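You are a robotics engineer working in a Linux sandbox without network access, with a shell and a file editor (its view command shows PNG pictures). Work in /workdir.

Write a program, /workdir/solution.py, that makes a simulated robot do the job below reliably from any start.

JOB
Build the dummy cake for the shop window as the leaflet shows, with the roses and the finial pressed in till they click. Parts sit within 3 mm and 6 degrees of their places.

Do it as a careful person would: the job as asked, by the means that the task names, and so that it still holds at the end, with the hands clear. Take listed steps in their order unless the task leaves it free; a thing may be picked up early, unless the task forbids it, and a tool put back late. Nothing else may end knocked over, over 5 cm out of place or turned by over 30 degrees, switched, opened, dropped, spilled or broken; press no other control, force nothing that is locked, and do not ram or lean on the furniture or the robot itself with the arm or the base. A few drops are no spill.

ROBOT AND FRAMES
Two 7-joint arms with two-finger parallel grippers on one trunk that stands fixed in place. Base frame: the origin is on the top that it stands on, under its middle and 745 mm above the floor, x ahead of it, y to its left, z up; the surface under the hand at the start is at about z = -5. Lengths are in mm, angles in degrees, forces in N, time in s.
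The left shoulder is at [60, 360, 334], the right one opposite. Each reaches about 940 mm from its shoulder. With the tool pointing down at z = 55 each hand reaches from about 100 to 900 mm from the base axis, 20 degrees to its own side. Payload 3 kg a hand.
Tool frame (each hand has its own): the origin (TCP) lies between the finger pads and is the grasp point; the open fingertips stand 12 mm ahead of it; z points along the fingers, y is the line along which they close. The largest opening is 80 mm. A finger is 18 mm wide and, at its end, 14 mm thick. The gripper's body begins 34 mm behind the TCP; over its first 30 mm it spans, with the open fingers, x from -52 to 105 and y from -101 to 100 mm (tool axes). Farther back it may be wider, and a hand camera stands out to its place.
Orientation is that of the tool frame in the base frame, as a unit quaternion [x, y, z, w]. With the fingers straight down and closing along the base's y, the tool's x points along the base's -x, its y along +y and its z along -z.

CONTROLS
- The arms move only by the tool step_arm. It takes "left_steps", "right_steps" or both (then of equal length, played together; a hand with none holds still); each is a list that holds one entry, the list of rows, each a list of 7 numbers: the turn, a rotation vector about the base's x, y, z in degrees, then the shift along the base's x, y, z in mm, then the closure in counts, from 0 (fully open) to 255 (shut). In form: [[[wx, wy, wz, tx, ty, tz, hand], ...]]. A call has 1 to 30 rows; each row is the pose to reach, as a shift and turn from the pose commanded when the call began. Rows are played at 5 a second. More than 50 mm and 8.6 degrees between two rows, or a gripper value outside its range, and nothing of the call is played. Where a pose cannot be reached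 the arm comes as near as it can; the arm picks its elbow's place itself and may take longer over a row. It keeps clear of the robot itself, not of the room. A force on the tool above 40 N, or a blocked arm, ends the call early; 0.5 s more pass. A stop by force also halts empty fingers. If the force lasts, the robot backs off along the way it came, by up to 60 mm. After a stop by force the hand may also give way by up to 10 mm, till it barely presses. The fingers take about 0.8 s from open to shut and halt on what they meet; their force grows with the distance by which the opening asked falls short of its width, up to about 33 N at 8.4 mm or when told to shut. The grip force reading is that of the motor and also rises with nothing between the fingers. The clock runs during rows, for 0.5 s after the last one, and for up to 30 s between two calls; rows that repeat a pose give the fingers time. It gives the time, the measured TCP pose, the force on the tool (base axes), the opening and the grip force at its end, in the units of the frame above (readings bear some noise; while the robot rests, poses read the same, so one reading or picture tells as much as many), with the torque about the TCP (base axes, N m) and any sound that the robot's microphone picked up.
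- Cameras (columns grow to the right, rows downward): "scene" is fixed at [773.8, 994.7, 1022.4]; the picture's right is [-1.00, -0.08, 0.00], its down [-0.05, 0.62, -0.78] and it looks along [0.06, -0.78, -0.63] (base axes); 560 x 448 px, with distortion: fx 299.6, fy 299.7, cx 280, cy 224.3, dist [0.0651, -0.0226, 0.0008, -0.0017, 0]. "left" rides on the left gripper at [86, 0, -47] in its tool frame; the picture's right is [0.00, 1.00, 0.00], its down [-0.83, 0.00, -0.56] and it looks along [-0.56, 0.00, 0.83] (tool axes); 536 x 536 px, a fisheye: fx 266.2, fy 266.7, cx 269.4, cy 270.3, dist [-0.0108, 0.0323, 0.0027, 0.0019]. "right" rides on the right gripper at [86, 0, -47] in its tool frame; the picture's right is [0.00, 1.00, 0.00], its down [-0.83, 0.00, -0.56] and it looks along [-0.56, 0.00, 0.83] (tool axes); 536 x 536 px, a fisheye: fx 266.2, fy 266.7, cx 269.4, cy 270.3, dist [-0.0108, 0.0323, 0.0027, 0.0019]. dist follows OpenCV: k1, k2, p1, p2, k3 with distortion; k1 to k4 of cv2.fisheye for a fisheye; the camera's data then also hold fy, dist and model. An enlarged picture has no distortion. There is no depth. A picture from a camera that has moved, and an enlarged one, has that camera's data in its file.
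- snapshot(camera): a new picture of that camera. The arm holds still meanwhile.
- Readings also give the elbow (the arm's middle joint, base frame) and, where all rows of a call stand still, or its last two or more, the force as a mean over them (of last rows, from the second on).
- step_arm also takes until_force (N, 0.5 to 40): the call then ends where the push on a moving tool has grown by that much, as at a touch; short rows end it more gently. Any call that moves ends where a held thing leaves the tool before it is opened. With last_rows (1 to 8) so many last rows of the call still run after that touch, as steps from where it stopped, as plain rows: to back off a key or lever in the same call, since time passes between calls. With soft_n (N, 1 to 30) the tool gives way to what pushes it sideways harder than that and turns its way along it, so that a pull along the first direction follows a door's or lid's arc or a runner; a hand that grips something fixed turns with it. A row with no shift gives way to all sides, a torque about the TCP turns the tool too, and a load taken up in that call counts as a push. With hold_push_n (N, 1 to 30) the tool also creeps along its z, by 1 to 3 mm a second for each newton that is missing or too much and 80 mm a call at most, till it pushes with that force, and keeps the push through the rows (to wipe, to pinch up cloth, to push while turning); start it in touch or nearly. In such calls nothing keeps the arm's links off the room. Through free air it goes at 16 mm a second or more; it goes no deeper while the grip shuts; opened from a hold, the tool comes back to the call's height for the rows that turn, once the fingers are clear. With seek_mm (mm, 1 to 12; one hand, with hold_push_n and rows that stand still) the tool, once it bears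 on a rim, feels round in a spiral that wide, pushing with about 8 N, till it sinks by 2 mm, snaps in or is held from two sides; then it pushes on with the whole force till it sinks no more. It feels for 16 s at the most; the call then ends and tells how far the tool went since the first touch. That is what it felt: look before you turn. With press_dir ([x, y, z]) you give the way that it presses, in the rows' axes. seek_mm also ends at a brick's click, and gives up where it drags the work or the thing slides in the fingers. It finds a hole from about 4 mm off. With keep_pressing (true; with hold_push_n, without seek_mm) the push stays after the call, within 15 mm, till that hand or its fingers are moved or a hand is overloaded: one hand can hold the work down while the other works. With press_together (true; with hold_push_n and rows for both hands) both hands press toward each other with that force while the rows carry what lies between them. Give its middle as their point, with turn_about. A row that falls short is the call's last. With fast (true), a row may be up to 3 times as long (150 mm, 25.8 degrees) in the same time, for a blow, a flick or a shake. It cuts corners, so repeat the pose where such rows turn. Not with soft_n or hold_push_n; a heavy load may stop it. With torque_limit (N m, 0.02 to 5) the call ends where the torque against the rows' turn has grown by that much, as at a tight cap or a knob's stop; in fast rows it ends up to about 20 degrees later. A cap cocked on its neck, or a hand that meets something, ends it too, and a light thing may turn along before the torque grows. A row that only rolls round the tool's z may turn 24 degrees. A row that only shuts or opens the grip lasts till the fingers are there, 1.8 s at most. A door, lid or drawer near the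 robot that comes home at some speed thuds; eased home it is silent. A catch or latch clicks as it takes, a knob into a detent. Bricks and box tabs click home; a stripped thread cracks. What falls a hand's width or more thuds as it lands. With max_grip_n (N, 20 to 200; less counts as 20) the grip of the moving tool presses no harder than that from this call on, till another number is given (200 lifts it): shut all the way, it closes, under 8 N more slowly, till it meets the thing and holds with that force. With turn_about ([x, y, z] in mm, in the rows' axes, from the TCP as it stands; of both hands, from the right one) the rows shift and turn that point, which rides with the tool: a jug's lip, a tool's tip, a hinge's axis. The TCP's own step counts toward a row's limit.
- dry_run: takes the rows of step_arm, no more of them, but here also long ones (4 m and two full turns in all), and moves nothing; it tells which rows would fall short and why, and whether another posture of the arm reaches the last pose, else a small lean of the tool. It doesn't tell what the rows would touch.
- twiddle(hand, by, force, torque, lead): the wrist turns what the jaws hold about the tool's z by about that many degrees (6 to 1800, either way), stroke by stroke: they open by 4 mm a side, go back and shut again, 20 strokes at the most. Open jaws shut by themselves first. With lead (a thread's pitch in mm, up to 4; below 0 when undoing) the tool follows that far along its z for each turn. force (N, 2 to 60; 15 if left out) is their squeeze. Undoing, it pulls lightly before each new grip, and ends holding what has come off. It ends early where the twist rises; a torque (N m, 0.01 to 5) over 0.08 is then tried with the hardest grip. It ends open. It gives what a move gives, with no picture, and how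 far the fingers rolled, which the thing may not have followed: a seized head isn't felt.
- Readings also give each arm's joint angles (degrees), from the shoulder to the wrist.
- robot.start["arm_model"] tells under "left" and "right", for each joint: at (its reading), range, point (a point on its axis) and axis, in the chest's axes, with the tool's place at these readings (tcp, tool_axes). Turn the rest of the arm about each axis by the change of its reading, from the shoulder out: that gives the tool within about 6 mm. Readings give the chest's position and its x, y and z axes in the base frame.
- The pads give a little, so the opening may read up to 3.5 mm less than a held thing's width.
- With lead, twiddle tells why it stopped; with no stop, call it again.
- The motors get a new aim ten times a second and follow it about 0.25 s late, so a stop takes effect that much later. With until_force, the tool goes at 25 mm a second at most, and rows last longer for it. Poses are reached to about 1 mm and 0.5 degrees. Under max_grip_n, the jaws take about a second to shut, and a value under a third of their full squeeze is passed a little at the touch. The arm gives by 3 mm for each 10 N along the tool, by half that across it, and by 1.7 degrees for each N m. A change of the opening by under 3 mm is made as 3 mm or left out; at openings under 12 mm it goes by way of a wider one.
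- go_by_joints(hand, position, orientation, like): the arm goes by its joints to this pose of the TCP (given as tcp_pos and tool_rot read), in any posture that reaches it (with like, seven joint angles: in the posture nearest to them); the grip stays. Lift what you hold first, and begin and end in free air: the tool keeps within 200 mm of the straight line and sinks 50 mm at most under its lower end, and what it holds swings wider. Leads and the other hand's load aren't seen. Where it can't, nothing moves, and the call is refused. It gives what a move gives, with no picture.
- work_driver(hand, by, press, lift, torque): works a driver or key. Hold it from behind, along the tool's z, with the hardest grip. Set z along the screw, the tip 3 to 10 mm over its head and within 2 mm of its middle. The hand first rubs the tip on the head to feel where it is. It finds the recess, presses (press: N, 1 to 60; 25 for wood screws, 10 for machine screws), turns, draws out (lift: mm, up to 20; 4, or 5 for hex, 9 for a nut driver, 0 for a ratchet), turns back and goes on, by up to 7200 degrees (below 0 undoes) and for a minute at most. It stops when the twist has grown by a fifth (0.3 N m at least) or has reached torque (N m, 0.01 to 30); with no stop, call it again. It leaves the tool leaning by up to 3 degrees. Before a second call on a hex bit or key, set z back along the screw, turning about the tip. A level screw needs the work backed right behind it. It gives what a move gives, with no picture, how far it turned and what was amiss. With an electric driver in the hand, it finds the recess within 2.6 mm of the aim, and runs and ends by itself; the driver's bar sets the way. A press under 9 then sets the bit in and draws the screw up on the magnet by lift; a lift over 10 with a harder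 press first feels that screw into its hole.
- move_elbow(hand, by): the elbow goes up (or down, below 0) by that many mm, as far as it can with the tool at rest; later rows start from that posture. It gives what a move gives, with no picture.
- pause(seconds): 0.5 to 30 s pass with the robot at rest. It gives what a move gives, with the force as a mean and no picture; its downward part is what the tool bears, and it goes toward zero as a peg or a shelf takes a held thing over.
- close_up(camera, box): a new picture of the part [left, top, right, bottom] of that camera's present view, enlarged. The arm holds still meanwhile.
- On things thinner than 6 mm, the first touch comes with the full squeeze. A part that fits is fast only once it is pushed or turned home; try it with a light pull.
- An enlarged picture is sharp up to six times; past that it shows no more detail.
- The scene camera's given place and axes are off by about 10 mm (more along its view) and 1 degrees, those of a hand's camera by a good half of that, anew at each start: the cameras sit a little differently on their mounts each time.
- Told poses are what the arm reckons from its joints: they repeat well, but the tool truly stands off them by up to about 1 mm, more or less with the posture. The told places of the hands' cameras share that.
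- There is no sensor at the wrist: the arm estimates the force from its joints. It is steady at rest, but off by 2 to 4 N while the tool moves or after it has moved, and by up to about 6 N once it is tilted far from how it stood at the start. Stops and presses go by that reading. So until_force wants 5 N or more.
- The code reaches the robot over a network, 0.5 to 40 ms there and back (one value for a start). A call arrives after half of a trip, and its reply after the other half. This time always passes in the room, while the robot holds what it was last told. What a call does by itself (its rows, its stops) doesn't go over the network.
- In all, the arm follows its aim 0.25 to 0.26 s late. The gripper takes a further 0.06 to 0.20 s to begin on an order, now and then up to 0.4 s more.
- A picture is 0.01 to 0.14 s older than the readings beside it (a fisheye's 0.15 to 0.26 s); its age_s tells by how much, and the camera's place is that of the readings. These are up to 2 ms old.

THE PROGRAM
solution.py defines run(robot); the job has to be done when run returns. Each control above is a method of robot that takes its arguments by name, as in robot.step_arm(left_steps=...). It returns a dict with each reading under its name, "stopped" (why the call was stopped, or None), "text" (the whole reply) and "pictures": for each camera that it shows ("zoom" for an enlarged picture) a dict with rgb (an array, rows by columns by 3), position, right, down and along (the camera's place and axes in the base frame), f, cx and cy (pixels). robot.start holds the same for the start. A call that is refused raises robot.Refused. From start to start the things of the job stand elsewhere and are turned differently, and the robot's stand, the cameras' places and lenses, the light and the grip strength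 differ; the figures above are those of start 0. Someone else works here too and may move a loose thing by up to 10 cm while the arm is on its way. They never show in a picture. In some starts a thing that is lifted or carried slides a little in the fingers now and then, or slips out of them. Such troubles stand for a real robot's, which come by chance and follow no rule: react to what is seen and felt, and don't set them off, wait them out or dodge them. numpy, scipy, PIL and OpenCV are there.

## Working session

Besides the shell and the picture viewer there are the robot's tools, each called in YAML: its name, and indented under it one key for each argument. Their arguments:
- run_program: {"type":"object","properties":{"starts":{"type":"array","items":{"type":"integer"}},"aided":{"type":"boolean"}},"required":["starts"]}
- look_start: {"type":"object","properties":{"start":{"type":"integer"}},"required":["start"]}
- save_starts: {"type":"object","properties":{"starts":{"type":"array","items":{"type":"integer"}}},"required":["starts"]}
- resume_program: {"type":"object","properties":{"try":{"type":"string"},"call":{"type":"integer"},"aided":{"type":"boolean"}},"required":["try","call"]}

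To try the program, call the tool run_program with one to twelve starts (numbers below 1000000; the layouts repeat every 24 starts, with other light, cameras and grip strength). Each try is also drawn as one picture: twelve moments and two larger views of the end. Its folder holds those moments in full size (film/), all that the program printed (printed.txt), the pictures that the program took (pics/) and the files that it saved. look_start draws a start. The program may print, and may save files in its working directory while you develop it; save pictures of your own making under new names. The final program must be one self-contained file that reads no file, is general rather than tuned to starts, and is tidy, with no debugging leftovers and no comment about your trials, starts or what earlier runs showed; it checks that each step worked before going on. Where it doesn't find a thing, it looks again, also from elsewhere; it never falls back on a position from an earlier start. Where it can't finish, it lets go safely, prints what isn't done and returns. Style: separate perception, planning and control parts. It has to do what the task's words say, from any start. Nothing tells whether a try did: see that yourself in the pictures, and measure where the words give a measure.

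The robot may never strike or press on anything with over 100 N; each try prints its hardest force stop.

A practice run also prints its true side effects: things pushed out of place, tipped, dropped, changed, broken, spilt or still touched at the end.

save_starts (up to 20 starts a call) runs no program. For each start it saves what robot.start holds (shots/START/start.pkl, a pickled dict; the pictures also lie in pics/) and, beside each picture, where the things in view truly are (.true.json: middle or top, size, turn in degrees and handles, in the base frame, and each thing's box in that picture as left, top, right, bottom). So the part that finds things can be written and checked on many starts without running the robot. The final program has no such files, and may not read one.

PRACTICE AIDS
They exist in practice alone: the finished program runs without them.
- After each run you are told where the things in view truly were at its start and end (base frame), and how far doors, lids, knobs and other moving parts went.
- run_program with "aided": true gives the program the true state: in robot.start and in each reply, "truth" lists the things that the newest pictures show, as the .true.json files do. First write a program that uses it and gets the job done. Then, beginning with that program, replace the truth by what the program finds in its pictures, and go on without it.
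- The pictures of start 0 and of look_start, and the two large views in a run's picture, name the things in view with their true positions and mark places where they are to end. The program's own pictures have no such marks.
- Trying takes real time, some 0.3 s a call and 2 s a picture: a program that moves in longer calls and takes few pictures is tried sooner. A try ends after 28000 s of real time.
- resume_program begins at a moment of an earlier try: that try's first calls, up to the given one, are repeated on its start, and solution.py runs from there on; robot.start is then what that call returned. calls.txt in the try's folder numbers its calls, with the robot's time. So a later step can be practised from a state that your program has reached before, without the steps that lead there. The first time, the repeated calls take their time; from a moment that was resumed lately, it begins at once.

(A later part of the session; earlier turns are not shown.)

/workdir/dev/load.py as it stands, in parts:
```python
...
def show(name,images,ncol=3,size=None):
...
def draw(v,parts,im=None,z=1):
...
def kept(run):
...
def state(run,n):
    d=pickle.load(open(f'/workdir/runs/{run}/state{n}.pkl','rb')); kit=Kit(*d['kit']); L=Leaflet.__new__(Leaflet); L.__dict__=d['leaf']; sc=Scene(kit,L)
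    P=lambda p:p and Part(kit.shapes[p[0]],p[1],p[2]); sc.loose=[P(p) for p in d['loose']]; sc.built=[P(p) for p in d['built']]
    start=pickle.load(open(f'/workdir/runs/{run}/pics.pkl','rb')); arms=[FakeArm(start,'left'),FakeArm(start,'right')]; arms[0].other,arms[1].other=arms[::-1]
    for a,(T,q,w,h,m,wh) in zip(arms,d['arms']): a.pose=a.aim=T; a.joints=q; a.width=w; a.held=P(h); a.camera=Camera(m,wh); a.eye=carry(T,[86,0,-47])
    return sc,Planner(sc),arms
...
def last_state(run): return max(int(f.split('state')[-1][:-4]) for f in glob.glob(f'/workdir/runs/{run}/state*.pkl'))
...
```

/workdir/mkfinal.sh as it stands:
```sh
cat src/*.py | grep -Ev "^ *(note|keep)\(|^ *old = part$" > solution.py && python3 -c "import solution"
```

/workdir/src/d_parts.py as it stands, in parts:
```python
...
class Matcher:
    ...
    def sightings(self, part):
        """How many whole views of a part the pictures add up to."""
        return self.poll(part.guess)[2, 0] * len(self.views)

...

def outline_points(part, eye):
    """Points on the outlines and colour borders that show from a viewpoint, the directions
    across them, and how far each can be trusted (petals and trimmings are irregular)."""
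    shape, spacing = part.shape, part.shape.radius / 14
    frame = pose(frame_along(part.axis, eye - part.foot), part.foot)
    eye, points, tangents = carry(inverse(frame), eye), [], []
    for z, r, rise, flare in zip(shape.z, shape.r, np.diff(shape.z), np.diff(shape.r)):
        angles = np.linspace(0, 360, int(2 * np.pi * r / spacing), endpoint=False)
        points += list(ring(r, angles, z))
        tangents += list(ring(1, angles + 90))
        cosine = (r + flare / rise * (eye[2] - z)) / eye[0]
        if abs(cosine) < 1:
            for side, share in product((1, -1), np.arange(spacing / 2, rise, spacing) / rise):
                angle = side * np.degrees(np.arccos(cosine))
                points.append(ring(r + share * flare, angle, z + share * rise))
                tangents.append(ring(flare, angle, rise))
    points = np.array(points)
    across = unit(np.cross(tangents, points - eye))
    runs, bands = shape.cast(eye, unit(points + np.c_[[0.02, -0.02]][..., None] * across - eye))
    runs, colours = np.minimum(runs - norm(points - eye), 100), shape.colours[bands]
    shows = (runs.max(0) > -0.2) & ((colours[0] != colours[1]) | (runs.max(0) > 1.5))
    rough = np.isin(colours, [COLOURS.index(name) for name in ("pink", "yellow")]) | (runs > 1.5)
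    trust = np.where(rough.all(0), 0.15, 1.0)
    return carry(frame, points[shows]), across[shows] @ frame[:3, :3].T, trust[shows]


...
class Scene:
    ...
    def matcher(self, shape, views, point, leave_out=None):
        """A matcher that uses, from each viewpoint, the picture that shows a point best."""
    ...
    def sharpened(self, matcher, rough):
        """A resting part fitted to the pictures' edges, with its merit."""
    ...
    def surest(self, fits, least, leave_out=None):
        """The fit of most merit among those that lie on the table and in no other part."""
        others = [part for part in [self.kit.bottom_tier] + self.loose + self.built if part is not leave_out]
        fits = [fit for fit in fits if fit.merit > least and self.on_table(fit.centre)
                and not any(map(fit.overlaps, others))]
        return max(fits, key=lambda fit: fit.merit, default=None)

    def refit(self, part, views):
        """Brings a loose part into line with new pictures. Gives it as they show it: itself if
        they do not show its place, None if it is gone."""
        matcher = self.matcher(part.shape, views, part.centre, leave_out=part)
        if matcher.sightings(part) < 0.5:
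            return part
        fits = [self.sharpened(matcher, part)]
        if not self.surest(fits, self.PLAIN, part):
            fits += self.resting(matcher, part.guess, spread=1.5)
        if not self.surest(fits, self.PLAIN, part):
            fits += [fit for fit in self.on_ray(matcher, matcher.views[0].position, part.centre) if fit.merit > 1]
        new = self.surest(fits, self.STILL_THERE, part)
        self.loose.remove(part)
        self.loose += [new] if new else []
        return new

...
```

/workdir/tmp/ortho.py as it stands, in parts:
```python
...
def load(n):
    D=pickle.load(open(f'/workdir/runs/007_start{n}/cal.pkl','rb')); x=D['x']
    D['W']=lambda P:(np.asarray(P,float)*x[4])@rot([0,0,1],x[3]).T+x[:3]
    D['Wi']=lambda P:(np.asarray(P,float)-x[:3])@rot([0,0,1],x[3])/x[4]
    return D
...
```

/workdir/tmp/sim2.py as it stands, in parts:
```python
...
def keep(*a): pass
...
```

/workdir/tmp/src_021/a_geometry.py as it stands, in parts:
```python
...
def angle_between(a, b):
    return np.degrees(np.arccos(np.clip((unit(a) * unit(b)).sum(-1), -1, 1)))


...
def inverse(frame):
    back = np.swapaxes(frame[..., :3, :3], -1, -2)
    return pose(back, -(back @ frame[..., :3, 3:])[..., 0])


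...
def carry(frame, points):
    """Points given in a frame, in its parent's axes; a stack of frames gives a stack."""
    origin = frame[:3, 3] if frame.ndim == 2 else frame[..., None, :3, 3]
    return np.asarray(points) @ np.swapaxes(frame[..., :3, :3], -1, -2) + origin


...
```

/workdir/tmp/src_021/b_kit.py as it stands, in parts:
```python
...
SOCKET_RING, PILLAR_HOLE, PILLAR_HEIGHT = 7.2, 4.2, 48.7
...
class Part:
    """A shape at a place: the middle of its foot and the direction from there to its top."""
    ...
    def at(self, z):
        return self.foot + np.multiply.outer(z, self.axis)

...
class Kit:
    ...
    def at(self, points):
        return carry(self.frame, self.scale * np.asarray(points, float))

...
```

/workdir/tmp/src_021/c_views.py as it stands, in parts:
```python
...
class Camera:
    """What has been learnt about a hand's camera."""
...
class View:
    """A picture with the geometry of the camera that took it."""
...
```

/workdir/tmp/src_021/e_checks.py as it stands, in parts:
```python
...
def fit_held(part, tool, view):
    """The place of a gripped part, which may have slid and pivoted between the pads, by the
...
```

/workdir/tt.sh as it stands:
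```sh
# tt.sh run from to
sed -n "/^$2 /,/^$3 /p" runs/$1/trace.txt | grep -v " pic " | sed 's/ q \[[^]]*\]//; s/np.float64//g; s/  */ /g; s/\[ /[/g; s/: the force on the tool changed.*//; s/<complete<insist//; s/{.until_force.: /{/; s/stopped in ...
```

View /workdir/tmp/a.png

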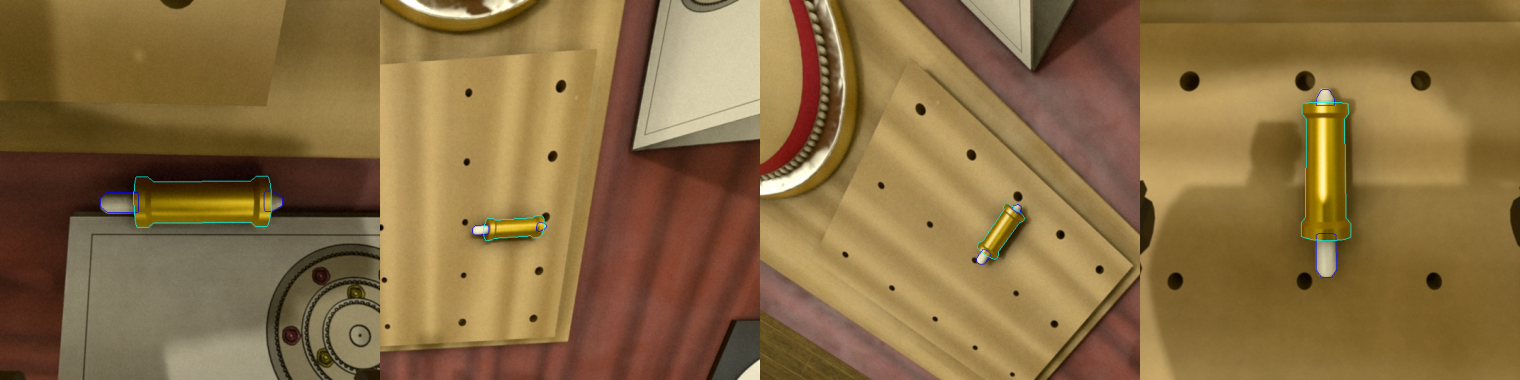

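```bash
cd /workdir; cat > tmp/flip.py <<'E'
exec(open('/workdir/dev/load.py').read())
def rev(p): return Part(p.shape,p.at(76.9*p.shape.scale),-p.axis)
for run in sys.argv[1:]:
    sc,pl,arms=state(run,last_state(run)); sc.built=[]
    f=open(f'runs/{run}/keep.pkl','rb'); K=[]
    while True:
        try: K.append(pickle.load(f))
        except Exception: break
    f=open(f'runs/{run}/pics.pkl','rb'); pickle.load(f); R={}
    while True:
        try: r=pickle.load(f); R[r['n']]=r
        except Exception: break
    prev=None
    for k in K:
        name,s,foot,axis=k['parts'][1]; tag,last,prev=k['tag'],prev,k['tag']
        if name!='pillar' or not(tag=='hover' or tag=='held' and last=='hover'): continue
        n,told,mount,white,blinds=k['views'][0]; pic=dict(R[n]['pic']); pic['rgb']=cv2.imdecode(pic['rgb'],-1)
        v=View(pic,Camera(mount,white),blinds); p=Part(sc.kit.shapes[name],foot,axis)
        if tag=='hover':
            sc.loose=[p]; m=sc.matcher(p.shape,[v],p.centre,leave_out=p); a=sc.sharpened(m,p); a,b=a.merit,sc.sharpened(m,rev(a)).merit
        else:
            q,a=fit_held(p,k['tool'],v); t=time.time(); b=fit_held(rev(q),k['tool'],v)[1]
        print(tag,run,n,'%.2f %.2f %.3f'%(a,b,a-b),'up %.1f'%axis[2],'view %.0f'%angle_between(axis,v.position-p.centre),flush=True)
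E
export OMP_NUM_THREADS=1 OPENBLAS_NUM_THREADS=1; (python3 tmp/flip.py $(ls runs | grep ^017) > tmp/f1.txt 2>&1 & python3 tmp/flip.py $(ls runs | grep ^018) > tmp/f2.txt 2>&1; wait); for t in hover held; do cat tmp/f1.txt tmp/f2.txt | grep ^$t | sort -k6 -g > tmp/f.txt; wc -l < tmp/f.txt; head -12 tmp/f.txt; sed -n '40p;85p' tmp/f.txt; done; tail -2 tmp/f1.txt
```

```text
171
hover 017_start19 340 0.66 0.70 -0.040 up 0.6 view 72
hover 017_start23 559 0.63 0.65 -0.014 up -0.8 view 163
hover 017_start23 576 0.71 0.72 -0.010 up 0.9 view 52
hover 018_start35 568 1.29 1.29 0.010 up -0.3 view 146
hover 017_start21 600 1.35 1.31 0.033 up -0.0 view 129
hover 017_start23 972 1.32 1.27 0.052 up -0.4 view 143
hover 017_start16 567 1.39 1.30 0.086 up 0.0 view 145
hover 017_start18 736 1.14 1.03 0.115 up 0.3 view 40
hover 017_start14 577 1.37 1.24 0.123 up -0.0 view 124
hover 018_start35 615 1.42 1.30 0.124 up 0.0 view 52
hover 017_start19 560 1.37 1.24 0.136 up 0.0 view 53
hover 017_start14 620 1.23 1.08 0.146 up -0.4 view 143
hover 017_start22 673 1.35 1.12 0.229 up -0.0 view 86
hover 018_start32 424 1.37 1.11 0.265 up -0.0 view 85
167
held 017_start15 568 0.76 0.88 -0.124 up -0.0 view 91
held 017_start14 670 0.71 0.79 -0.078 up -0.0 view 107
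held 017_start17 573 0.80 0.82 -0.016 up -0.1 view 119
held 018_start27 284 0.95 0.96 -0.009 up 1.0 view 71
held 018_start35 574 0.88 0.88 -0.002 up -0.3 view 165
held 017_start14 626 0.89 0.88 0.014 up -0.3 view 165
held 017_start14 289 0.84 0.83 0.015 up 1.0 view 74
held 018_start33 622 0.96 0.94 0.018 up 0.0 view 91
held 018_start32 699 0.99 0.96 0.033 up 0.0 view 91
held 018_start29 660 0.97 0.93 0.041 up -0.0 view 89
held 017_start16 311 0.85 0.81 0.043 up 1.0 view 70
held 017_start22 661 0.92 0.88 0.044 up -0.0 view 87
held 017_start21 607 0.91 0.82 0.092 up -0.0 view 162
held 018_start35 641 0.93 0.80 0.127 up -0.0 view 87
hover 017_start23 1042 1.40 1.13 0.276 up -0.0 view 92
held 017_start23 1048 0.94 0.75 0.192 up -0.0 view 94
```

```bash
cd /workdir; python3 - <<'E'
def edit(f,a,b):
    s=open(f).read(); assert s.count(a)==1,(f,a,s.count(a)); open(f,'w').write(s.replace(a,b))
d='src/d_parts.py'
edit(d,'''        new = self.surest(fits, self.STILL_THERE, part)
''','''        new = self.surest(fits, self.STILL_THERE, part)
        if new and new.shape.name == "pillar":      # it fits fairly well the wrong way round, too
            new = self.surest([self.sharpened(matcher, end_for_end(new))], new.merit + 0.03, part) or new
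''')
edit(d,'''def outline_points(part, eye):''','''def end_for_end(pillar):
    """A pillar with its shaft in the same place, but its long and short pins swapped."""
    shape = pillar.shape
    return Part(shape, pillar.at(2 * shape.seat + shape.scale * PILLAR_HEIGHT), -pillar.axis)


def outline_points(part, eye):''')
E
cat > tmp/flip2.py <<'E'
s=open('tmp/flip.py').read()
a=s.index("        if tag=='hover':\n")
exec(s[:a]+'''        if tag=='hover':
            res=[]
            for q in p,end_for_end(p):
                sc.loose=[q]; v.evidence=None; r=sc.refit(q,[v]); res.append('none' if r is None else 'ok' if r.axis@axis>.9 else 'WRONG')
            print(*res,run,n,r and round(r.merit,2),'view %.0f'%angle_between(axis,v.position-p.centre),flush=True)
''')
E
export OMP_NUM_THREADS=1 OPENBLAS_NUM_THREADS=1; (python3 tmp/flip2.py $(ls runs | grep ^017) > tmp/f1.txt 2>&1 & python3 tmp/flip2.py $(ls runs | grep ^018) > tmp/f2.txt 2>&1; wait); cat tmp/f1.txt tmp/f2.txt | grep -c '^ok ok'; cat tmp/f1.txt tmp/f2.txt | grep -v '^ok ok'
```

```text
163
ok WRONG 017_start18 713 0.0 view 43
WRONG WRONG 017_start19 340 1.34 view 72
WRONG WRONG 017_start23 559 1.4 view 163
WRONG WRONG 017_start23 576 1.41 view 52
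ok WRONG 018_start29 361 0.0 view 85
ok WRONG 018_start30 563 0.0 view 57
ok WRONG 018_start30 577 0.0 view 50
ok WRONG 018_start35 568 1.26 view 146
```

```bash
cd /workdir; cat tmp/k4.py | head -20; python3 tmp/k4.py 017_start18:713 018_start29:361 018_start30:563 018_start30:577 018_start35:568; for x in "017_start18 713" "018_start29 361" "018_start30 563" "018_start30 577" "018_start35 568"; do set -- $x; sh tt.sh $1 $2 $(($2+2)) | grep take | cut -c1-120; done
```

```text
exec(open('/workdir/dev/load.py').read())
ims=[]
for spec in sys.argv[1:]:
    run,n=spec.split(':'); n=int(n); sc,pl,arms=state(run,n)
    k=[k for k in kept(run) if k['tag']=='hover' and k['n']<n][-1]; v=k['views'][0]; p=k['parts'][1]; a=min(arms,key=lambda a:norm(a.pose[:3,3]-p.centre))
    H=pl.hand_balls(a.pose[None],a.width)[0]; g=pl.gap(H[:,None]); j=g.argmin(); print(spec,'gap',g[j].round(1),'at',carry(inverse(a.pose),H[j,:3]),'local',sc.kit.local(H[j,:3]),'r',H[j,3],'part',(p.distance(H[:,:3])-H[:,3]).min().round(1),'z',a.pose[:3,2])
    t=true_of(p,v.truth); print(t and (np.array(t['centre'])-p.centre,t['tilt'],angle_between(p.axis,Z)))
    im=dots(v,p)
    for x,y in v.project(H[H[:,3]==0,:3]): cv2.circle(im,(int(x),int(y)),2,(255,0,0),-1)
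    ims.append(im)
show('a',ims,3,430)
 # take pillar [-150. 237. -51.] cost 1.6 (65, 0) [0. 0. 0.] 0.0 0.9 0.0
714 1837.0 l line<take<fetch [424.6, 142.8, 114.9] F [1.1, 2.3, 2.1] w 24.4 
715 1838.4 l line<dive<take<fetch [424.1, 143.0, 74.8] F [0.8, 2.2, 2.2] w 24.4 
 # take pillar [-159. 237. -66.] cost 5.4 (30, 0) [0. 0. 0.] 0.0 1.28 0.0
362 703.4 r line<take<fetch [411.8, 54.4, 104.7] F [1.1, 0.4, -1.9] w 24.1 
363 704.7 r line<dive<take<fetch [411.8, 54.4, 65.1] F [0.6, 2.2, 0.5] w 24.1 
 # take pillar [-150. 240. -56.] cost 2.0 (55, 0) [0. 0. 0.] 0.0 1.11 0.0
564 1045.4 l line<take<fetch [347.8, 253.3, 111.2] F [1.4, -2.0, 1.0] w 24.8 
565 1046.7 l line<dive<take<fetch [348.2, 253.5, 70.5] F [-0.9, -2.4, 0.1] w 24.8 
 # take pillar [-144. 243. -55.] cost 1.4 (60, 0) [0. 0. 0.] 0.0 1.18 0.0
578 1086.5 l line<take<fetch [357.5, 258.9, 111.7] F [1.5, -0.1, -0.3] w 24.5 
579 1087.8 l line<dive<take<fetch [357.1, 259.1, 71.8] F [0.3, -0.3, -0.2] w 24.5 
 # take pillar [176. 167. -71.] cost 10.3 (-15, 0) [-1.16 -0.44 0.79] 2.0 1.29 2.0
569 1111.3 l line<take<fetch [659.0, 138.3, 97.9] F [1.8, 0.4, 0.1] w 27.0 
570 1112.6 l line<dive<take<fetch [658.7, 138.8, 58.7] F [1.4, 0.5, 1.4] w 27.0 Traceback (most recent call last):
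  File "/workdir/tmp/k4.py", line 4, in <module>
    run,n=spec.split(':'); n=int(n); sc,pl,arms=state(run,n)
                                                ~~~~~^^^^^^^
  File "<string>", line 101, in state
FileNotFoundError: [Errno 2] No such file or directory: '/workdir/runs/017_start18/state713.pkl'
```

View /workdir/tmp/a.png

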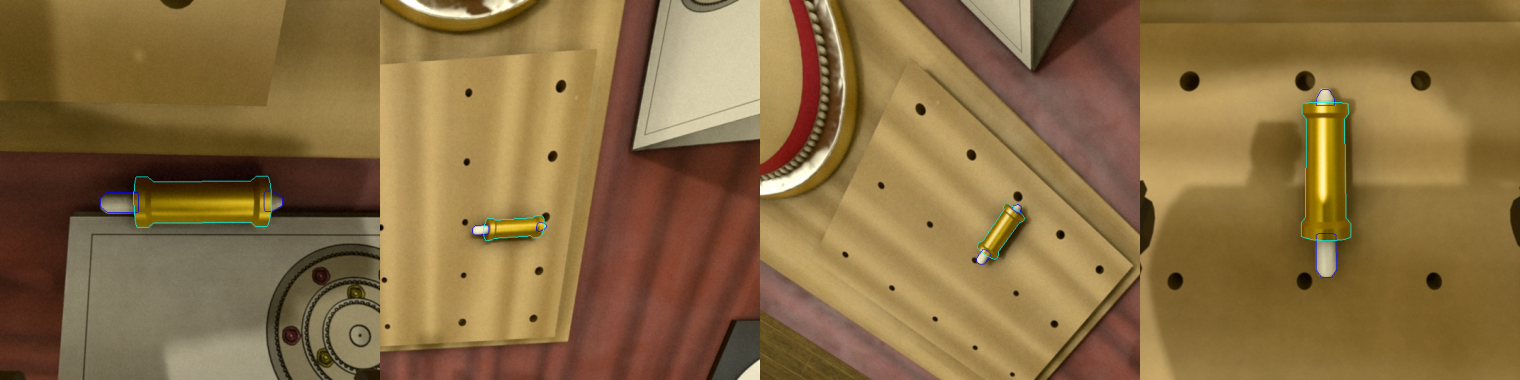

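```bash
cd /workdir; cat > tmp/k5.py <<'E'
exec(open('/workdir/dev/load.py').read())
ims=[]; ms=[]
for spec in sys.argv[1:]:
    run,n=spec.split(':'); n=int(n); sc,pl,arms=state(run,last_state(run))
    k=[k for k in kept(run) if k['tag']=='hover' and k['n']<=n][-1]; v=k['views'][0]; p=k['parts'][1]; sc.loose=[p]; sc.built=[]
    m=sc.matcher(p.shape,[v],p.centre,leave_out=p); print(spec,m.sightings(p),carry(inverse(sc.leaflet.stand),v.position),sc.leaflet.half_width)
    ims.append(draw(v,[p])); ms.append((v.rgb*(0.3+0.7*m.masks[0][...,None])).astype(np.uint8))
show('a',ims+ms,len(ims),300)
E
python3 tmp/k5.py 017_start18:713 018_start29:361 018_start30:563 018_start30:577 018_start35:568; sed -n '/def clear_of/,/^$/p' src/c_views.py
```

```text
017_start18:713 0.3072916666666667 [ 78.94 288.54 126.81] 218.89858801308284
018_start29:361 0.3776041666666667 [ 95.72 211.2  137.55] 217.3925091980302
018_start30:563 0.4479166666666667 [124.88 122.09 127.42] 204.98497038252455
018_start30:577 0.4192708333333333 [136.32 180.45 116.97] 204.98497038252455
018_start35:568 1.0 [263.65 145.66 151.5 ] 196.81495058680173
    def clear_of(self, hulls):
        """A mask of the pixels, off the picture's border, that none of these solids covers."""
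        mask = np.pad(np.ones(self.size[::-1] - 2, np.uint8), 1)
        frame = self.frame
        for hull in hulls:
            ahead = hull[(hull - frame[:3, 3]) @ frame[:3, 2] > 5]
            if len(ahead):
                pixels = self.project(ahead, frame).round().astype(np.int32)
                cv2.fillConvexPoly(mask, cv2.convexHull(np.clip(pixels, -20000, 20000)), 0)
        return mask
```

View /workdir/tmp/a.png

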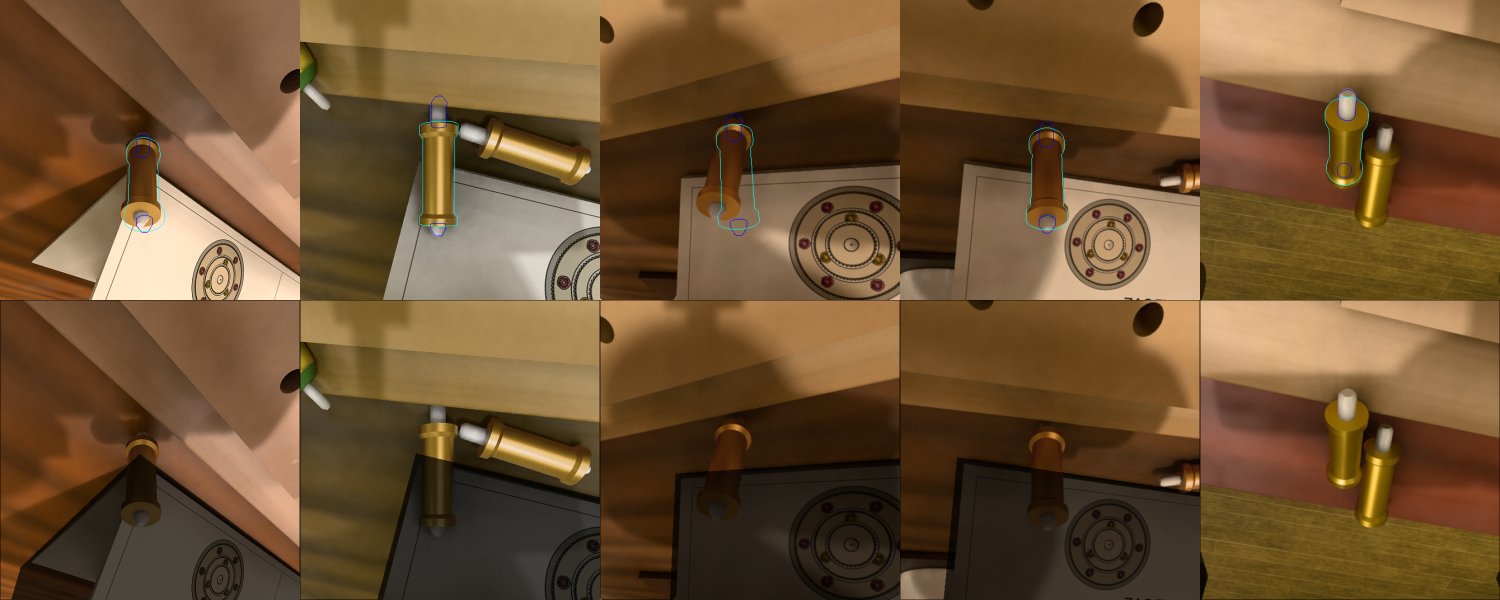

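```bash
cd /workdir; sh mkfinal.sh; cp solution.py tmp/final_025.py; diff tmp/final_024.py solution.py
```

```text
706a707,712
> def end_for_end(pillar):
>     """A pillar with its shaft in the same place, but its long and short pins swapped."""
>     shape = pillar.shape
>     return Part(shape, pillar.at(2 * shape.seat + shape.scale * PILLAR_HEIGHT), -pillar.axis)
> 
> 
916a923,924
>         if new and new.shape.name == "pillar":      # it fits fairly well the wrong way round, too
>             new = self.surest([self.sharpened(matcher, end_for_end(new))], new.merit + 0.03, part) or new
```

run_program:
  starts: [48,49,54,61,63,64,66,67,68,104]

```text
start 48: the program ran to its end; ended at 1351 s after 708 calls; force stops 0; side effects: none; picture: runs/025_start48/film.png
truly, at the start (base frame, mm): middle cake tier middle [554.0, -198.0, 48.0], turned 113.0 degrees; top cake tier middle [718.0, -365.0, 42.0], turned -43.0 degrees; cake pillar middle [737.0, 260.0, 29.0], turned 84.0 degrees; cake pillar middle [490.0, 253.0, 45.0], turned 93.0 degrees; cake pillar middle [379.0, 445.0, 5.0], turned 72.0 degrees; cake pillar middle [725.0, 158.0, 17.0], turned -77.0 degrees; cake pillar middle [502.0, 468.0, 5.0], turned 109.0 degrees; cake pillar middle [749.0, 386.0, 5.0], turned 20.0 degrees; pink sugar rose middle [704.0, 249.0, 20.0], turned -44.0 degrees; pink sugar rose middle [774.0, 401.0, 4.0], turned 108.0 degrees; pink sugar rose middle [652.0, 262.0, 28.0], turned 3.0 degrees; pink sugar rose middle [445.0, 236.0, 20.0], turned -163.0 degrees; pink sugar rose middle [703.0, 362.0, 18.0], turned -162.0 degrees; pink sugar rose middle [569.0, 494.0, 6.0], turned -120.0 degrees; yellow sugar rose middle [706.0, 313.0, 20.0], turned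 -43.0 degrees; yellow sugar rose middle [369.0, 308.0, 6.0], turned 5.0 degrees
truly, at the end (base frame, mm): middle cake tier middle [581.0, 35.0, 172.0], turned -28.0 degrees; top cake tier middle [581.0, 34.0, 268.0], turned -147.0 degrees; cake pillar middle [526.0, 32.0, 105.0], turned 40.0 degrees; cake pillar middle [606.0, 84.0, 105.0], turned -137.0 degrees; cake pillar middle [597.0, 64.0, 206.0], turned 145.0 degrees; cake pillar middle [599.0, 7.0, 206.0], turned -86.0 degrees; cake pillar middle [611.0, -11.0, 105.0], turned -145.0 degrees; cake pillar middle [548.0, 34.0, 206.0], turned -38.0 degrees; pink sugar rose middle [585.0, -55.0, 88.0], turned -22.0 degrees; pink sugar rose middle [500.0, 75.0, 88.0], turned -118.0 degrees; pink sugar rose middle [656.0, 84.0, 88.0], turned 114.0 degrees; pink sugar rose middle [505.0, -15.0, 88.0], turned -36.0 degrees; pink sugar rose middle [576.0, 125.0, 88.0], turned 79.0 degrees; pink sugar rose middle [661.0, -6.0, 88.0], turned -176.0 degrees; yellow sugar rose middle [636.0, 37.0, 189.0], turned 34.0 degrees; yellow sugar rose middle [552.0, 81.0, 189.0], turned 106.0 degrees
Trying again: what was taken for a pink rose may be something else.
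Trying again: the top tier slipped out of the fingers.
Trying again: the finial slipped out of the fingers.
The cake is built.

start 49: the program ran to its end; ended at 1329 s after 717 calls; force stops 0; side effects: none; picture: runs/025_start49/film.png
truly, at the start (base frame, mm): middle cake tier middle [506.0, -303.0, 46.0], turned 109.0 degrees; top cake tier middle [679.0, -424.0, 41.0], turned -104.0 degrees; cake pillar middle [684.0, 89.0, 11.0], turned -88.0 degrees; cake pillar middle [671.0, 276.0, 29.0], turned 77.0 degrees; cake pillar middle [687.0, 39.0, 29.0], turned -87.0 degrees; cake pillar middle [640.0, 134.0, 19.0], turned -148.0 degrees; cake pillar middle [431.0, 274.0, 44.0], turned 92.0 degrees; cake pillar middle [329.0, 186.0, 6.0], turned 153.0 degrees; pink sugar rose middle [399.0, 132.0, 20.0], turned -44.0 degrees; pink sugar rose middle [630.0, 354.0, 7.0], turned -102.0 degrees; pink sugar rose middle [669.0, 137.0, 10.0], turned -19.0 degrees; pink sugar rose middle [551.0, 344.0, 7.0], turned -153.0 degrees; pink sugar rose middle [667.0, -172.0, 20.0], turned 157.0 degrees; pink sugar rose middle [638.0, 184.0, 20.0], turned -51.0 degrees; yellow sugar rose middle [352.0, 309.0, 12.0], turned 176.0 degrees; yellow sugar rose middle [382.0, 248.0, 20.0], turned -86.0 degrees
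truly, at the end (base frame, mm): middle cake tier middle [519.0, -78.0, 164.0], turned -28.0 degrees; top cake tier middle [519.0, -79.0, 254.0], turned -28.0 degrees; cake pillar middle [487.0, -80.0, 196.0], turned -34.0 degrees; cake pillar middle [466.0, -81.0, 101.0], turned 70.0 degrees; cake pillar middle [546.0, -123.0, 101.0], turned -136.0 degrees; cake pillar middle [536.0, -105.0, 196.0], turned -85.0 degrees; cake pillar middle [542.0, -33.0, 101.0], turned 34.0 degrees; cake pillar middle [534.0, -51.0, 196.0], turned 4.0 degrees; pink sugar rose middle [521.0, -164.0, 85.0], turned 87.0 degrees; pink sugar rose middle [590.0, -33.0, 85.0], turned 9.0 degrees; pink sugar rose middle [593.0, -118.0, 85.0], turned 2.0 degrees; pink sugar rose middle [514.0, 7.0, 85.0], turned 50.0 degrees; pink sugar rose middle [445.0, -124.0, 85.0], turned -115.0 degrees; pink sugar rose middle [442.0, -39.0, 85.0], turned 88.0 degrees; yellow sugar rose middle [495.0, -124.0, 180.0], turned -115.0 degrees; yellow sugar rose middle [570.0, -76.0, 180.0], turned 35.0 degrees
The cake is built.

start 54: the program ran to its end; ended at 1431 s after 748 calls; force stops 0; side effects: none; picture: runs/025_start54/film.png
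truly, at the start (base frame, mm): middle cake tier middle [457.0, -207.0, 42.0], turned 110.0 degrees; top cake tier middle [554.0, -378.0, 37.0], turned -127.0 degrees; cake pillar middle [372.0, 429.0, 24.0], turned 149.0 degrees; cake pillar middle [339.0, 144.0, 0.0], turned -161.0 degrees; cake pillar middle [418.0, 433.0, 12.0], turned 12.0 degrees; cake pillar middle [670.0, 212.0, 8.0], turned 132.0 degrees; cake pillar middle [356.0, 259.0, 24.0], turned -106.0 degrees; cake pillar middle [358.0, 334.0, 24.0], turned -76.0 degrees; pink sugar rose middle [574.0, 460.0, 1.0], turned 39.0 degrees; pink sugar rose middle [439.0, 438.0, 6.0], turned 125.0 degrees; pink sugar rose middle [708.0, 289.0, 1.0], turned 66.0 degrees; pink sugar rose middle [640.0, 378.0, 15.0], turned -6.0 degrees; pink sugar rose middle [379.0, 293.0, 15.0], turned -41.0 degrees; pink sugar rose middle [538.0, 543.0, 2.0], turned -75.0 degrees; yellow sugar rose middle [618.0, 260.0, 15.0], turned -31.0 degrees; yellow sugar rose middle [620.0, 331.0, 15.0], turned -169.0 degrees
truly, at the end (base frame, mm): middle cake tier middle [498.0, 19.0, 164.0], turned -150.0 degrees; top cake tier middle [497.0, 19.0, 258.0], turned -151.0 degrees; cake pillar middle [443.0, 19.0, 98.0], turned -141.0 degrees; cake pillar middle [514.0, -9.0, 197.0], turned -2.0 degrees; cake pillar middle [465.0, 20.0, 197.0], turned 66.0 degrees; cake pillar middle [514.0, 47.0, 197.0], turned -62.0 degrees; cake pillar middle [524.0, -28.0, 98.0], turned -98.0 degrees; cake pillar middle [524.0, 65.0, 98.0], turned -25.0 degrees; pink sugar rose middle [420.0, 64.0, 82.0], turned -55.0 degrees; pink sugar rose middle [573.0, -26.0, 82.0], turned -125.0 degrees; pink sugar rose middle [420.0, -25.0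, 82.0], turned 106.0 degrees; pink sugar rose middle [573.0, 63.0, 82.0], turned 78.0 degrees; pink sugar rose middle [496.0, -69.0, 82.0], turned 114.0 degrees; pink sugar rose middle [497.0, 107.0, 82.0], turned -142.0 degrees; yellow sugar rose middle [472.0, 65.0, 181.0], turned 135.0 degrees; yellow sugar rose middle [471.0, -27.0, 181.0], turned -23.0 degrees
The cake is built.

start 61: the program ran to its end; ended at 1425 s after 728 calls; force stops 0; side effects: none; picture: runs/025_start61/film.png
truly, at the start (base frame, mm): middle cake tier middle [428.0, -281.0, 50.0], turned 169.0 degrees; top cake tier middle [589.0, -392.0, 44.0], turned -7.0 degrees; cake pillar middle [657.0, 371.0, 32.0], turned -99.0 degrees; cake pillar middle [665.0, 239.0, 21.0], turned -17.0 degrees; cake pillar middle [463.0, 245.0, 47.0], turned 84.0 degrees; cake pillar middle [412.0, 131.0, 21.0], turned 30.0 degrees; cake pillar middle [716.0, 324.0, 32.0], turned 122.0 degrees; cake pillar middle [666.0, 71.0, 21.0], turned 50.0 degrees; pink sugar rose middle [557.0, 419.0, 9.0], turned -101.0 degrees; pink sugar rose middle [482.0, 429.0, 7.0], turned -96.0 degrees; pink sugar rose middle [615.0, 180.0, 31.0], turned -6.0 degrees; pink sugar rose middle [340.0, 173.0, 9.0], turned 73.0 degrees; pink sugar rose middle [398.0, 229.0, 9.0], turned -144.0 degrees; pink sugar rose middle [428.0, 335.0, 23.0], turned -18.0 degrees; yellow sugar rose middle [610.0, 131.0, 31.0], turned -6.0 degrees; yellow sugar rose middle [707.0, 213.0, 10.0], turned -94.0 degrees
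truly, at the end (base frame, mm): middle cake tier middle [512.0, -27.0, 170.0], turned 84.0 degrees; top cake tier middle [513.0, -28.0, 263.0], turned -36.0 degrees; cake pillar middle [459.0, -20.0, 105.0], turned 136.0 degrees; cake pillar middle [531.0, -1.0, 203.0], turned -65.0 degrees; cake pillar middle [534.0, -75.0, 105.0], turned 37.0 degrees; cake pillar middle [525.0, -57.0, 203.0], turned -168.0 degrees; cake pillar middle [544.0, 17.0, 105.0], turned 147.0 degrees; cake pillar middle [480.0, -23.0, 203.0], turned 27.0 degrees; pink sugar rose middle [432.0, -62.0, 89.0], turned -95.0 degrees; pink sugar rose middle [521.0, 61.0, 89.0], turned -10.0 degrees; pink sugar rose middle [592.0, 10.0, 89.0], turned 175.0 degrees; pink sugar rose middle [441.0, 25.0, 89.0], turned 84.0 degrees; pink sugar rose middle [583.0, -77.0, 89.0], turned -36.0 degrees; pink sugar rose middle [503.0, -113.0, 89.0], turned 5.0 degrees; yellow sugar rose middle [564.0, -32.0, 187.0], turned 64.0 degrees; yellow sugar rose middle [481.0, -69.0, 187.0], turned -68.0 degrees
The cake is built.

start 63: the program ran to its end; ended at 1414 s after 714 calls; force stops 0; side effects: none; picture: runs/025_start63/film.png
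truly, at the start (base frame, mm): middle cake tier middle [548.0, -297.0, 50.0], turned 111.0 degrees; top cake tier middle [769.0, -409.0, 42.0], turned 162.0 degrees; cake pillar middle [405.0, 118.0, 7.0], turned 71.0 degrees; cake pillar middle [654.0, 365.0, 7.0], turned -95.0 degrees; cake pillar middle [551.0, 370.0, 7.0], turned -90.0 degrees; cake pillar middle [488.0, 358.0, 32.0], turned 65.0 degrees; cake pillar middle [715.0, 407.0, 7.0], turned 62.0 degrees; cake pillar middle [408.0, 234.0, 7.0], turned 161.0 degrees; pink sugar rose middle [733.0, 114.0, 27.0], turned -38.0 degrees; pink sugar rose middle [710.0, 299.0, 22.0], turned -164.0 degrees; pink sugar rose middle [785.0, 145.0, 14.0], turned 108.0 degrees; pink sugar rose middle [457.0, 279.0, 22.0], turned -168.0 degrees; pink sugar rose middle [728.0, 260.0, 22.0], turned -171.0 degrees; pink sugar rose middle [578.0, 210.0, 30.0], turned 1.0 degrees; yellow sugar rose middle [765.0, 104.0, 8.0], turned 87.0 degrees; yellow sugar rose middle [512.0, 456.0, 9.0], turned -120.0 degrees
truly, at the end (base frame, mm): middle cake tier middle [583.0, -65.0, 175.0], turned -150.0 degrees; top cake tier middle [583.0, -66.0, 271.0], turned -30.0 degrees; cake pillar middle [612.0, -112.0, 108.0], turned -175.0 degrees; cake pillar middle [600.0, -94.0, 209.0], turned 76.0 degrees; cake pillar middle [599.0, -36.0, 209.0], turned 85.0 degrees; cake pillar middle [528.0, -66.0, 108.0], turned 83.0 degrees; cake pillar middle [550.0, -65.0, 209.0], turned -49.0 degrees; cake pillar middle [610.0, -17.0, 108.0], turned 164.0 degrees; pink sugar rose middle [663.0, -109.0, 91.0], turned 175.0 degrees; pink sugar rose middle [506.0, -112.0, 91.0], turned -56.0 degrees; pink sugar rose middle [504.0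, -21.0, 91.0], turned 5.0 degrees; pink sugar rose middle [585.0, -156.0, 91.0], turned 170.0 degrees; pink sugar rose middle [581.0, 26.0, 91.0], turned 64.0 degrees; pink sugar rose middle [661.0, -18.0, 91.0], turned -6.0 degrees; yellow sugar rose middle [555.0, -17.0, 192.0], turned 104.0 degrees; yellow sugar rose middle [637.0, -64.0, 192.0], turned -96.0 degrees
Trying again: what was taken for a pink rose may be something else.
The cake is built.

start 64: the program ran to its end; ended at 1453 s after 733 calls; force stops 0; side effects: none; picture: runs/025_start64/film.png
truly, at the start (base frame, mm): middle cake tier middle [501.0, -252.0, 51.0], turned 107.0 degrees; top cake tier middle [630.0, -349.0, 46.0], turned 72.0 degrees; cake pillar middle [480.0, 141.0, 49.0], turned 87.0 degrees; cake pillar middle [693.0, 3.0, 23.0], turned -13.0 degrees; cake pillar middle [720.0, 152.0, 33.0], turned 2.0 degrees; cake pillar middle [486.0, 290.0, 49.0], turned 87.0 degrees; cake pillar middle [383.0, 238.0, 9.0], turned -177.0 degrees; cake pillar middle [415.0, 305.0, 15.0], turned -138.0 degrees; pink sugar rose middle [680.0, 130.0, 24.0], turned -13.0 degrees; pink sugar rose middle [684.0, 345.0, 24.0], turned 180.0 degrees; pink sugar rose middle [458.0, 392.0, 11.0], turned -165.0 degrees; pink sugar rose middle [587.0, 398.0, 11.0], turned 171.0 degrees; pink sugar rose middle [689.0, -102.0, 24.0], turned -111.0 degrees; pink sugar rose middle [697.0, 252.0, 24.0], turned -177.0 degrees; yellow sugar rose middle [539.0, 390.0, 11.0], turned 175.0 degrees; yellow sugar rose middle [441.0, 168.0, 24.0], turned -177.0 degrees
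truly, at the end (base frame, mm): middle cake tier middle [550.0, -30.0, 172.0], turned -152.0 degrees; top cake tier middle [549.0, -31.0, 265.0], turned -152.0 degrees; cake pillar middle [574.0, -77.0, 107.0], turned 55.0 degrees; cake pillar middle [567.0, -3.0, 205.0], turned 21.0 degrees; cake pillar middle [578.0, 16.0, 107.0], turned 47.0 degrees; cake pillar middle [496.0, -27.0, 107.0], turned 63.0 degrees; cake pillar middle [566.0, -59.0, 205.0], turned -14.0 degrees; cake pillar middle [518.0, -29.0, 205.0], turned 44.0 degrees; pink sugar rose middle [623.0, -77.0, 90.0], turned 6.0 degrees; pink sugar rose middle [475.0, 18.0, 90.0], turned 47.0 degrees; pink sugar rose middle [471.0, -70.0, 90.0], turned -36.0 degrees; pink sugar rose middle [627.0, 11.0, 90.0], turned 14.0 degrees; pink sugar rose middle [553.0, 59.0, 90.0], turned -143.0 degrees; pink sugar rose middle [545.0, -117.0, 90.0], turned -4.0 degrees; yellow sugar rose middle [603.0, -32.0, 189.0], turned 13.0 degrees; yellow sugar rose middle [522.0, -75.0, 189.0], turned 145.0 degrees
Trying again: a pink rose is not where it was.
The cake is built.

start 66: the program ran to its end; ended at 1577 s after 782 calls; force stops 0; side effects: none; picture: runs/025_start66/film.png
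truly, at the start (base frame, mm): middle cake tier middle [513.0, -313.0, 41.0], turned 108.0 degrees; top cake tier middle [690.0, -468.0, 36.0], turned -21.0 degrees; cake pillar middle [423.0, 142.0, 24.0], turned 133.0 degrees; cake pillar middle [732.0, 312.0, 24.0], turned 6.0 degrees; cake pillar middle [493.0, 173.0, 39.0], turned 88.0 degrees; cake pillar middle [437.0, 252.0, 24.0], turned -53.0 degrees; cake pillar middle [744.0, 149.0, 5.0], turned -88.0 degrees; cake pillar middle [673.0, 313.0, 24.0], turned 15.0 degrees; pink sugar rose middle [599.0, 330.0, 1.0], turned 75.0 degrees; pink sugar rose middle [500.0, 323.0, 2.0], turned -61.0 degrees; pink sugar rose middle [713.0, 169.0, 14.0], turned 5.0 degrees; pink sugar rose middle [690.0, 122.0, 14.0], turned 71.0 degrees; pink sugar rose middle [420.0, 59.0, 7.0], turned -144.0 degrees; pink sugar rose middle [572.0, 361.0, -1.0], turned -111.0 degrees; yellow sugar rose middle [708.0, 217.0, 14.0], turned -161.0 degrees; yellow sugar rose middle [707.0, 46.0, 14.0], turned -133.0 degrees
truly, at the end (base frame, mm): middle cake tier middle [560.0, -92.0, 161.0], turned -32.0 degrees; top cake tier middle [560.0, -93.0, 253.0], turned -32.0 degrees; cake pillar middle [577.0, -66.0, 194.0], turned -164.0 degrees; cake pillar middle [588.0, -48.0, 96.0], turned 141.0 degrees; cake pillar middle [528.0, -91.0, 194.0], turned 42.0 degrees; cake pillar middle [585.0, -139.0, 96.0], turned 2.0 degrees; cake pillar middle [575.0, -121.0, 194.0], turned -104.0 degrees; cake pillar middle [507.0, -91.0, 96.0], turned 12.0 degrees; pink sugar rose middle [556.0, -179.0, 80.0], turned 66.0 degrees; pink sugar rose middle [636.0, -52.0, 80.0], turned 61.0 degrees; pink sugar rose middle [486.0, -47.0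, 80.0], turned 95.0 degrees; pink sugar rose middle [483.0, -134.0, 80.0], turned 17.0 degrees; pink sugar rose middle [633.0, -139.0, 80.0], turned 125.0 degrees; pink sugar rose middle [562.0, -6.0, 80.0], turned -157.0 degrees; yellow sugar rose middle [536.0, -46.0, 177.0], turned 91.0 degrees; yellow sugar rose middle [613.0, -94.0, 177.0], turned 87.0 degrees
The cake is built.

start 67: the program ran to its end; ended at 1782 s after 856 calls; force stops 0; side effects: none; picture: runs/025_start67/film.png
truly, at the start (base frame, mm): middle cake tier middle [536.0, -403.0, 50.0], turned 104.0 degrees; top cake tier middle [666.0, -511.0, 45.0], turned 69.0 degrees; cake pillar middle [452.0, 1.0, 7.0], turned -7.0 degrees; cake pillar middle [462.0, 51.0, 11.0], turned 100.0 degrees; cake pillar middle [752.0, 256.0, 11.0], turned -22.0 degrees; cake pillar middle [508.0, 300.0, 7.0], turned 180.0 degrees; cake pillar middle [745.0, -22.0, 21.0], turned -173.0 degrees; cake pillar middle [602.0, 296.0, 7.0], turned 73.0 degrees; pink sugar rose middle [761.0, -71.0, 23.0], turned -93.0 degrees; pink sugar rose middle [465.0, 104.0, 13.0], turned -120.0 degrees; pink sugar rose middle [679.0, 290.0, 8.0], turned -87.0 degrees; pink sugar rose middle [455.0, 183.0, 8.0], turned -138.0 degrees; pink sugar rose middle [617.0, 0.0, 30.0], turned -6.0 degrees; pink sugar rose middle [627.0, 103.0, 30.0], turned -6.0 degrees; yellow sugar rose middle [774.0, 15.0, 22.0], turned -169.0 degrees; yellow sugar rose middle [758.0, 105.0, 22.0], turned 145.0 degrees
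truly, at the end (base frame, mm): middle cake tier middle [600.0, -174.0, 177.0], turned -156.0 degrees; top cake tier middle [598.0, -175.0, 274.0], turned -156.0 degrees; cake pillar middle [613.0, -206.0, 211.0], turned 28.0 degrees; cake pillar middle [619.0, -147.0, 211.0], turned 173.0 degrees; cake pillar middle [632.0, -128.0, 109.0], turned 164.0 degrees; cake pillar middle [544.0, -168.0, 109.0], turned 64.0 degrees; cake pillar middle [566.0, -171.0, 211.0], turned 25.0 degrees; cake pillar middle [622.0, -225.0, 109.0], turned -94.0 degrees; pink sugar rose middle [590.0, -265.0, 92.0], turned -62.0 degrees; pink sugar rose middle [674.0, -228.0, 92.0], turned -163.0 degrees; pink sugar rose middle [516.0, -212.0, 92.0], turned -63.0 degrees; pink sugar rose middle [525.0, -120.0, 92.0], turned 166.0 degrees; pink sugar rose middle [609.0, -83.0, 92.0], turned 117.0 degrees; pink sugar rose middle [683.0, -136.0, 92.0], turned -71.0 degrees; yellow sugar rose middle [655.0, -180.0, 194.0], turned 45.0 degrees; yellow sugar rose middle [567.0, -219.0, 194.0], turned 176.0 degrees
The cake is built.

start 68: the program ran to its end; ended at 1628 s after 826 calls; force stops 0; side effects: none; picture: runs/025_start68/film.png
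truly, at the start (base frame, mm): middle cake tier middle [446.0, -271.0, 47.0], turned -37.0 degrees; top cake tier middle [671.0, -314.0, 37.0], turned -77.0 degrees; cake pillar middle [700.0, 284.0, 18.0], turned 44.0 degrees; cake pillar middle [733.0, 325.0, 6.0], turned 161.0 degrees; cake pillar middle [411.0, 331.0, 11.0], turned 109.0 degrees; cake pillar middle [488.0, 353.0, 44.0], turned 84.0 degrees; cake pillar middle [520.0, 462.0, 6.0], turned 142.0 degrees; cake pillar middle [622.0, 454.0, 30.0], turned 172.0 degrees; pink sugar rose middle [441.0, 288.0, 20.0], turned 174.0 degrees; pink sugar rose middle [673.0, 190.0, 20.0], turned -63.0 degrees; pink sugar rose middle [717.0, 428.0, 8.0], turned -127.0 degrees; pink sugar rose middle [693.0, 376.0, 20.0], turned 146.0 degrees; pink sugar rose middle [546.0, 201.0, 28.0], turned -6.0 degrees; pink sugar rose middle [412.0, 239.0, 8.0], turned 73.0 degrees; yellow sugar rose middle [414.0, 443.0, 7.0], turned -146.0 degrees; yellow sugar rose middle [453.0, 403.0, 20.0], turned -180.0 degrees
truly, at the end (base frame, mm): middle cake tier middle [529.0, 38.0, 165.0], turned -36.0 degrees; top cake tier middle [530.0, 38.0, 256.0], turned 82.0 degrees; cake pillar middle [548.0, 63.0, 197.0], turned -96.0 degrees; cake pillar middle [542.0, 9.0, 197.0], turned 144.0 degrees; cake pillar middle [550.0, -10.0, 101.0], turned -74.0 degrees; cake pillar middle [477.0, 44.0, 101.0], turned 79.0 degrees; cake pillar middle [498.0, 42.0, 197.0], turned -45.0 degrees; cake pillar middle [560.0, 80.0, 101.0], turned -122.0 degrees; pink sugar rose middle [519.0, -47.0, 85.0], turned -3.0 degrees; pink sugar rose middle [450.0, 4.0, 85.0], turned -54.0 degrees; pink sugar rose middle [538.0, 123.0, 85.0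], turned 82.0 degrees; pink sugar rose middle [459.0, 89.0, 85.0], turned 67.0 degrees; pink sugar rose middle [607.0, 73.0, 85.0], turned 166.0 degrees; pink sugar rose middle [598.0, -12.0, 85.0], turned 1.0 degrees; yellow sugar rose middle [580.0, 33.0, 181.0], turned 121.0 degrees; yellow sugar rose middle [498.0, -4.0, 181.0], turned -55.0 degrees
Trying again: the fingers met something over a yellow rose.
Trying again: the fingers missed a pillar.
Trying again: the finial does not go in.
The cake is built.

start 104: the program ran to its end; ended at 1659 s after 865 calls; force stops 0; side effects: none; picture: runs/025_start104/film.png
truly, at the start (base frame, mm): middle cake tier middle [477.0, -335.0, 46.0], turned 113.0 degrees; top cake tier middle [597.0, -527.0, 37.0], turned 124.0 degrees; cake pillar middle [615.0, 269.0, 17.0], turned -10.0 degrees; cake pillar middle [332.0, 128.0, 4.0], turned 17.0 degrees; cake pillar middle [344.0, 44.0, 4.0], turned -175.0 degrees; cake pillar middle [638.0, 67.0, 17.0], turned -21.0 degrees; cake pillar middle [546.0, 315.0, 8.0], turned 162.0 degrees; cake pillar middle [621.0, 111.0, 17.0], turned 177.0 degrees; pink sugar rose middle [431.0, 299.0, 11.0], turned 160.0 degrees; pink sugar rose middle [570.0, 313.0, 6.0], turned 159.0 degrees; pink sugar rose middle [573.0, 111.0, 27.0], turned 3.0 degrees; pink sugar rose middle [709.0, 200.0, 6.0], turned 146.0 degrees; pink sugar rose middle [674.0, -54.0, 11.0], turned -16.0 degrees; pink sugar rose middle [353.0, 191.0, 8.0], turned -149.0 degrees; yellow sugar rose middle [688.0, 176.0, 6.0], turned 22.0 degrees; yellow sugar rose middle [342.0, 307.0, 6.0], turned -167.0 degrees
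truly, at the end (base frame, mm): middle cake tier middle [504.0, -111.0, 167.0], turned -27.0 degrees; top cake tier middle [503.0, -109.0, 260.0], turned -147.0 degrees; cake pillar middle [471.0, -112.0, 200.0], turned 36.0 degrees; cake pillar middle [528.0, -62.0, 102.0], turned 141.0 degrees; cake pillar middle [521.0, -137.0, 200.0], turned 126.0 degrees; cake pillar middle [533.0, -155.0, 102.0], turned -95.0 degrees; cake pillar middle [451.0, -112.0, 102.0], turned 33.0 degrees; cake pillar middle [519.0, -81.0, 200.0], turned -26.0 degrees; pink sugar rose middle [430.0, -157.0, 85.0], turned -15.0 degrees; pink sugar rose middle [582.0, -149.0, 85.0], turned -14.0 degrees; pink sugar rose middle [577.0, -62.0, 85.0], turned 155.0 degrees; pink sugar rose middle [499.0, -22.0, 85.0], turned 102.0 degrees; pink sugar rose middle [508.0, -197.0, 85.0], turned 16.0 degrees; pink sugar rose middle [426.0, -70.0, 85.0], turned 43.0 degrees; yellow sugar rose middle [557.0, -108.0, 183.0], turned -165.0 degrees; yellow sugar rose middle [475.0, -66.0, 183.0], turned -145.0 degrees
The cake is built.
```

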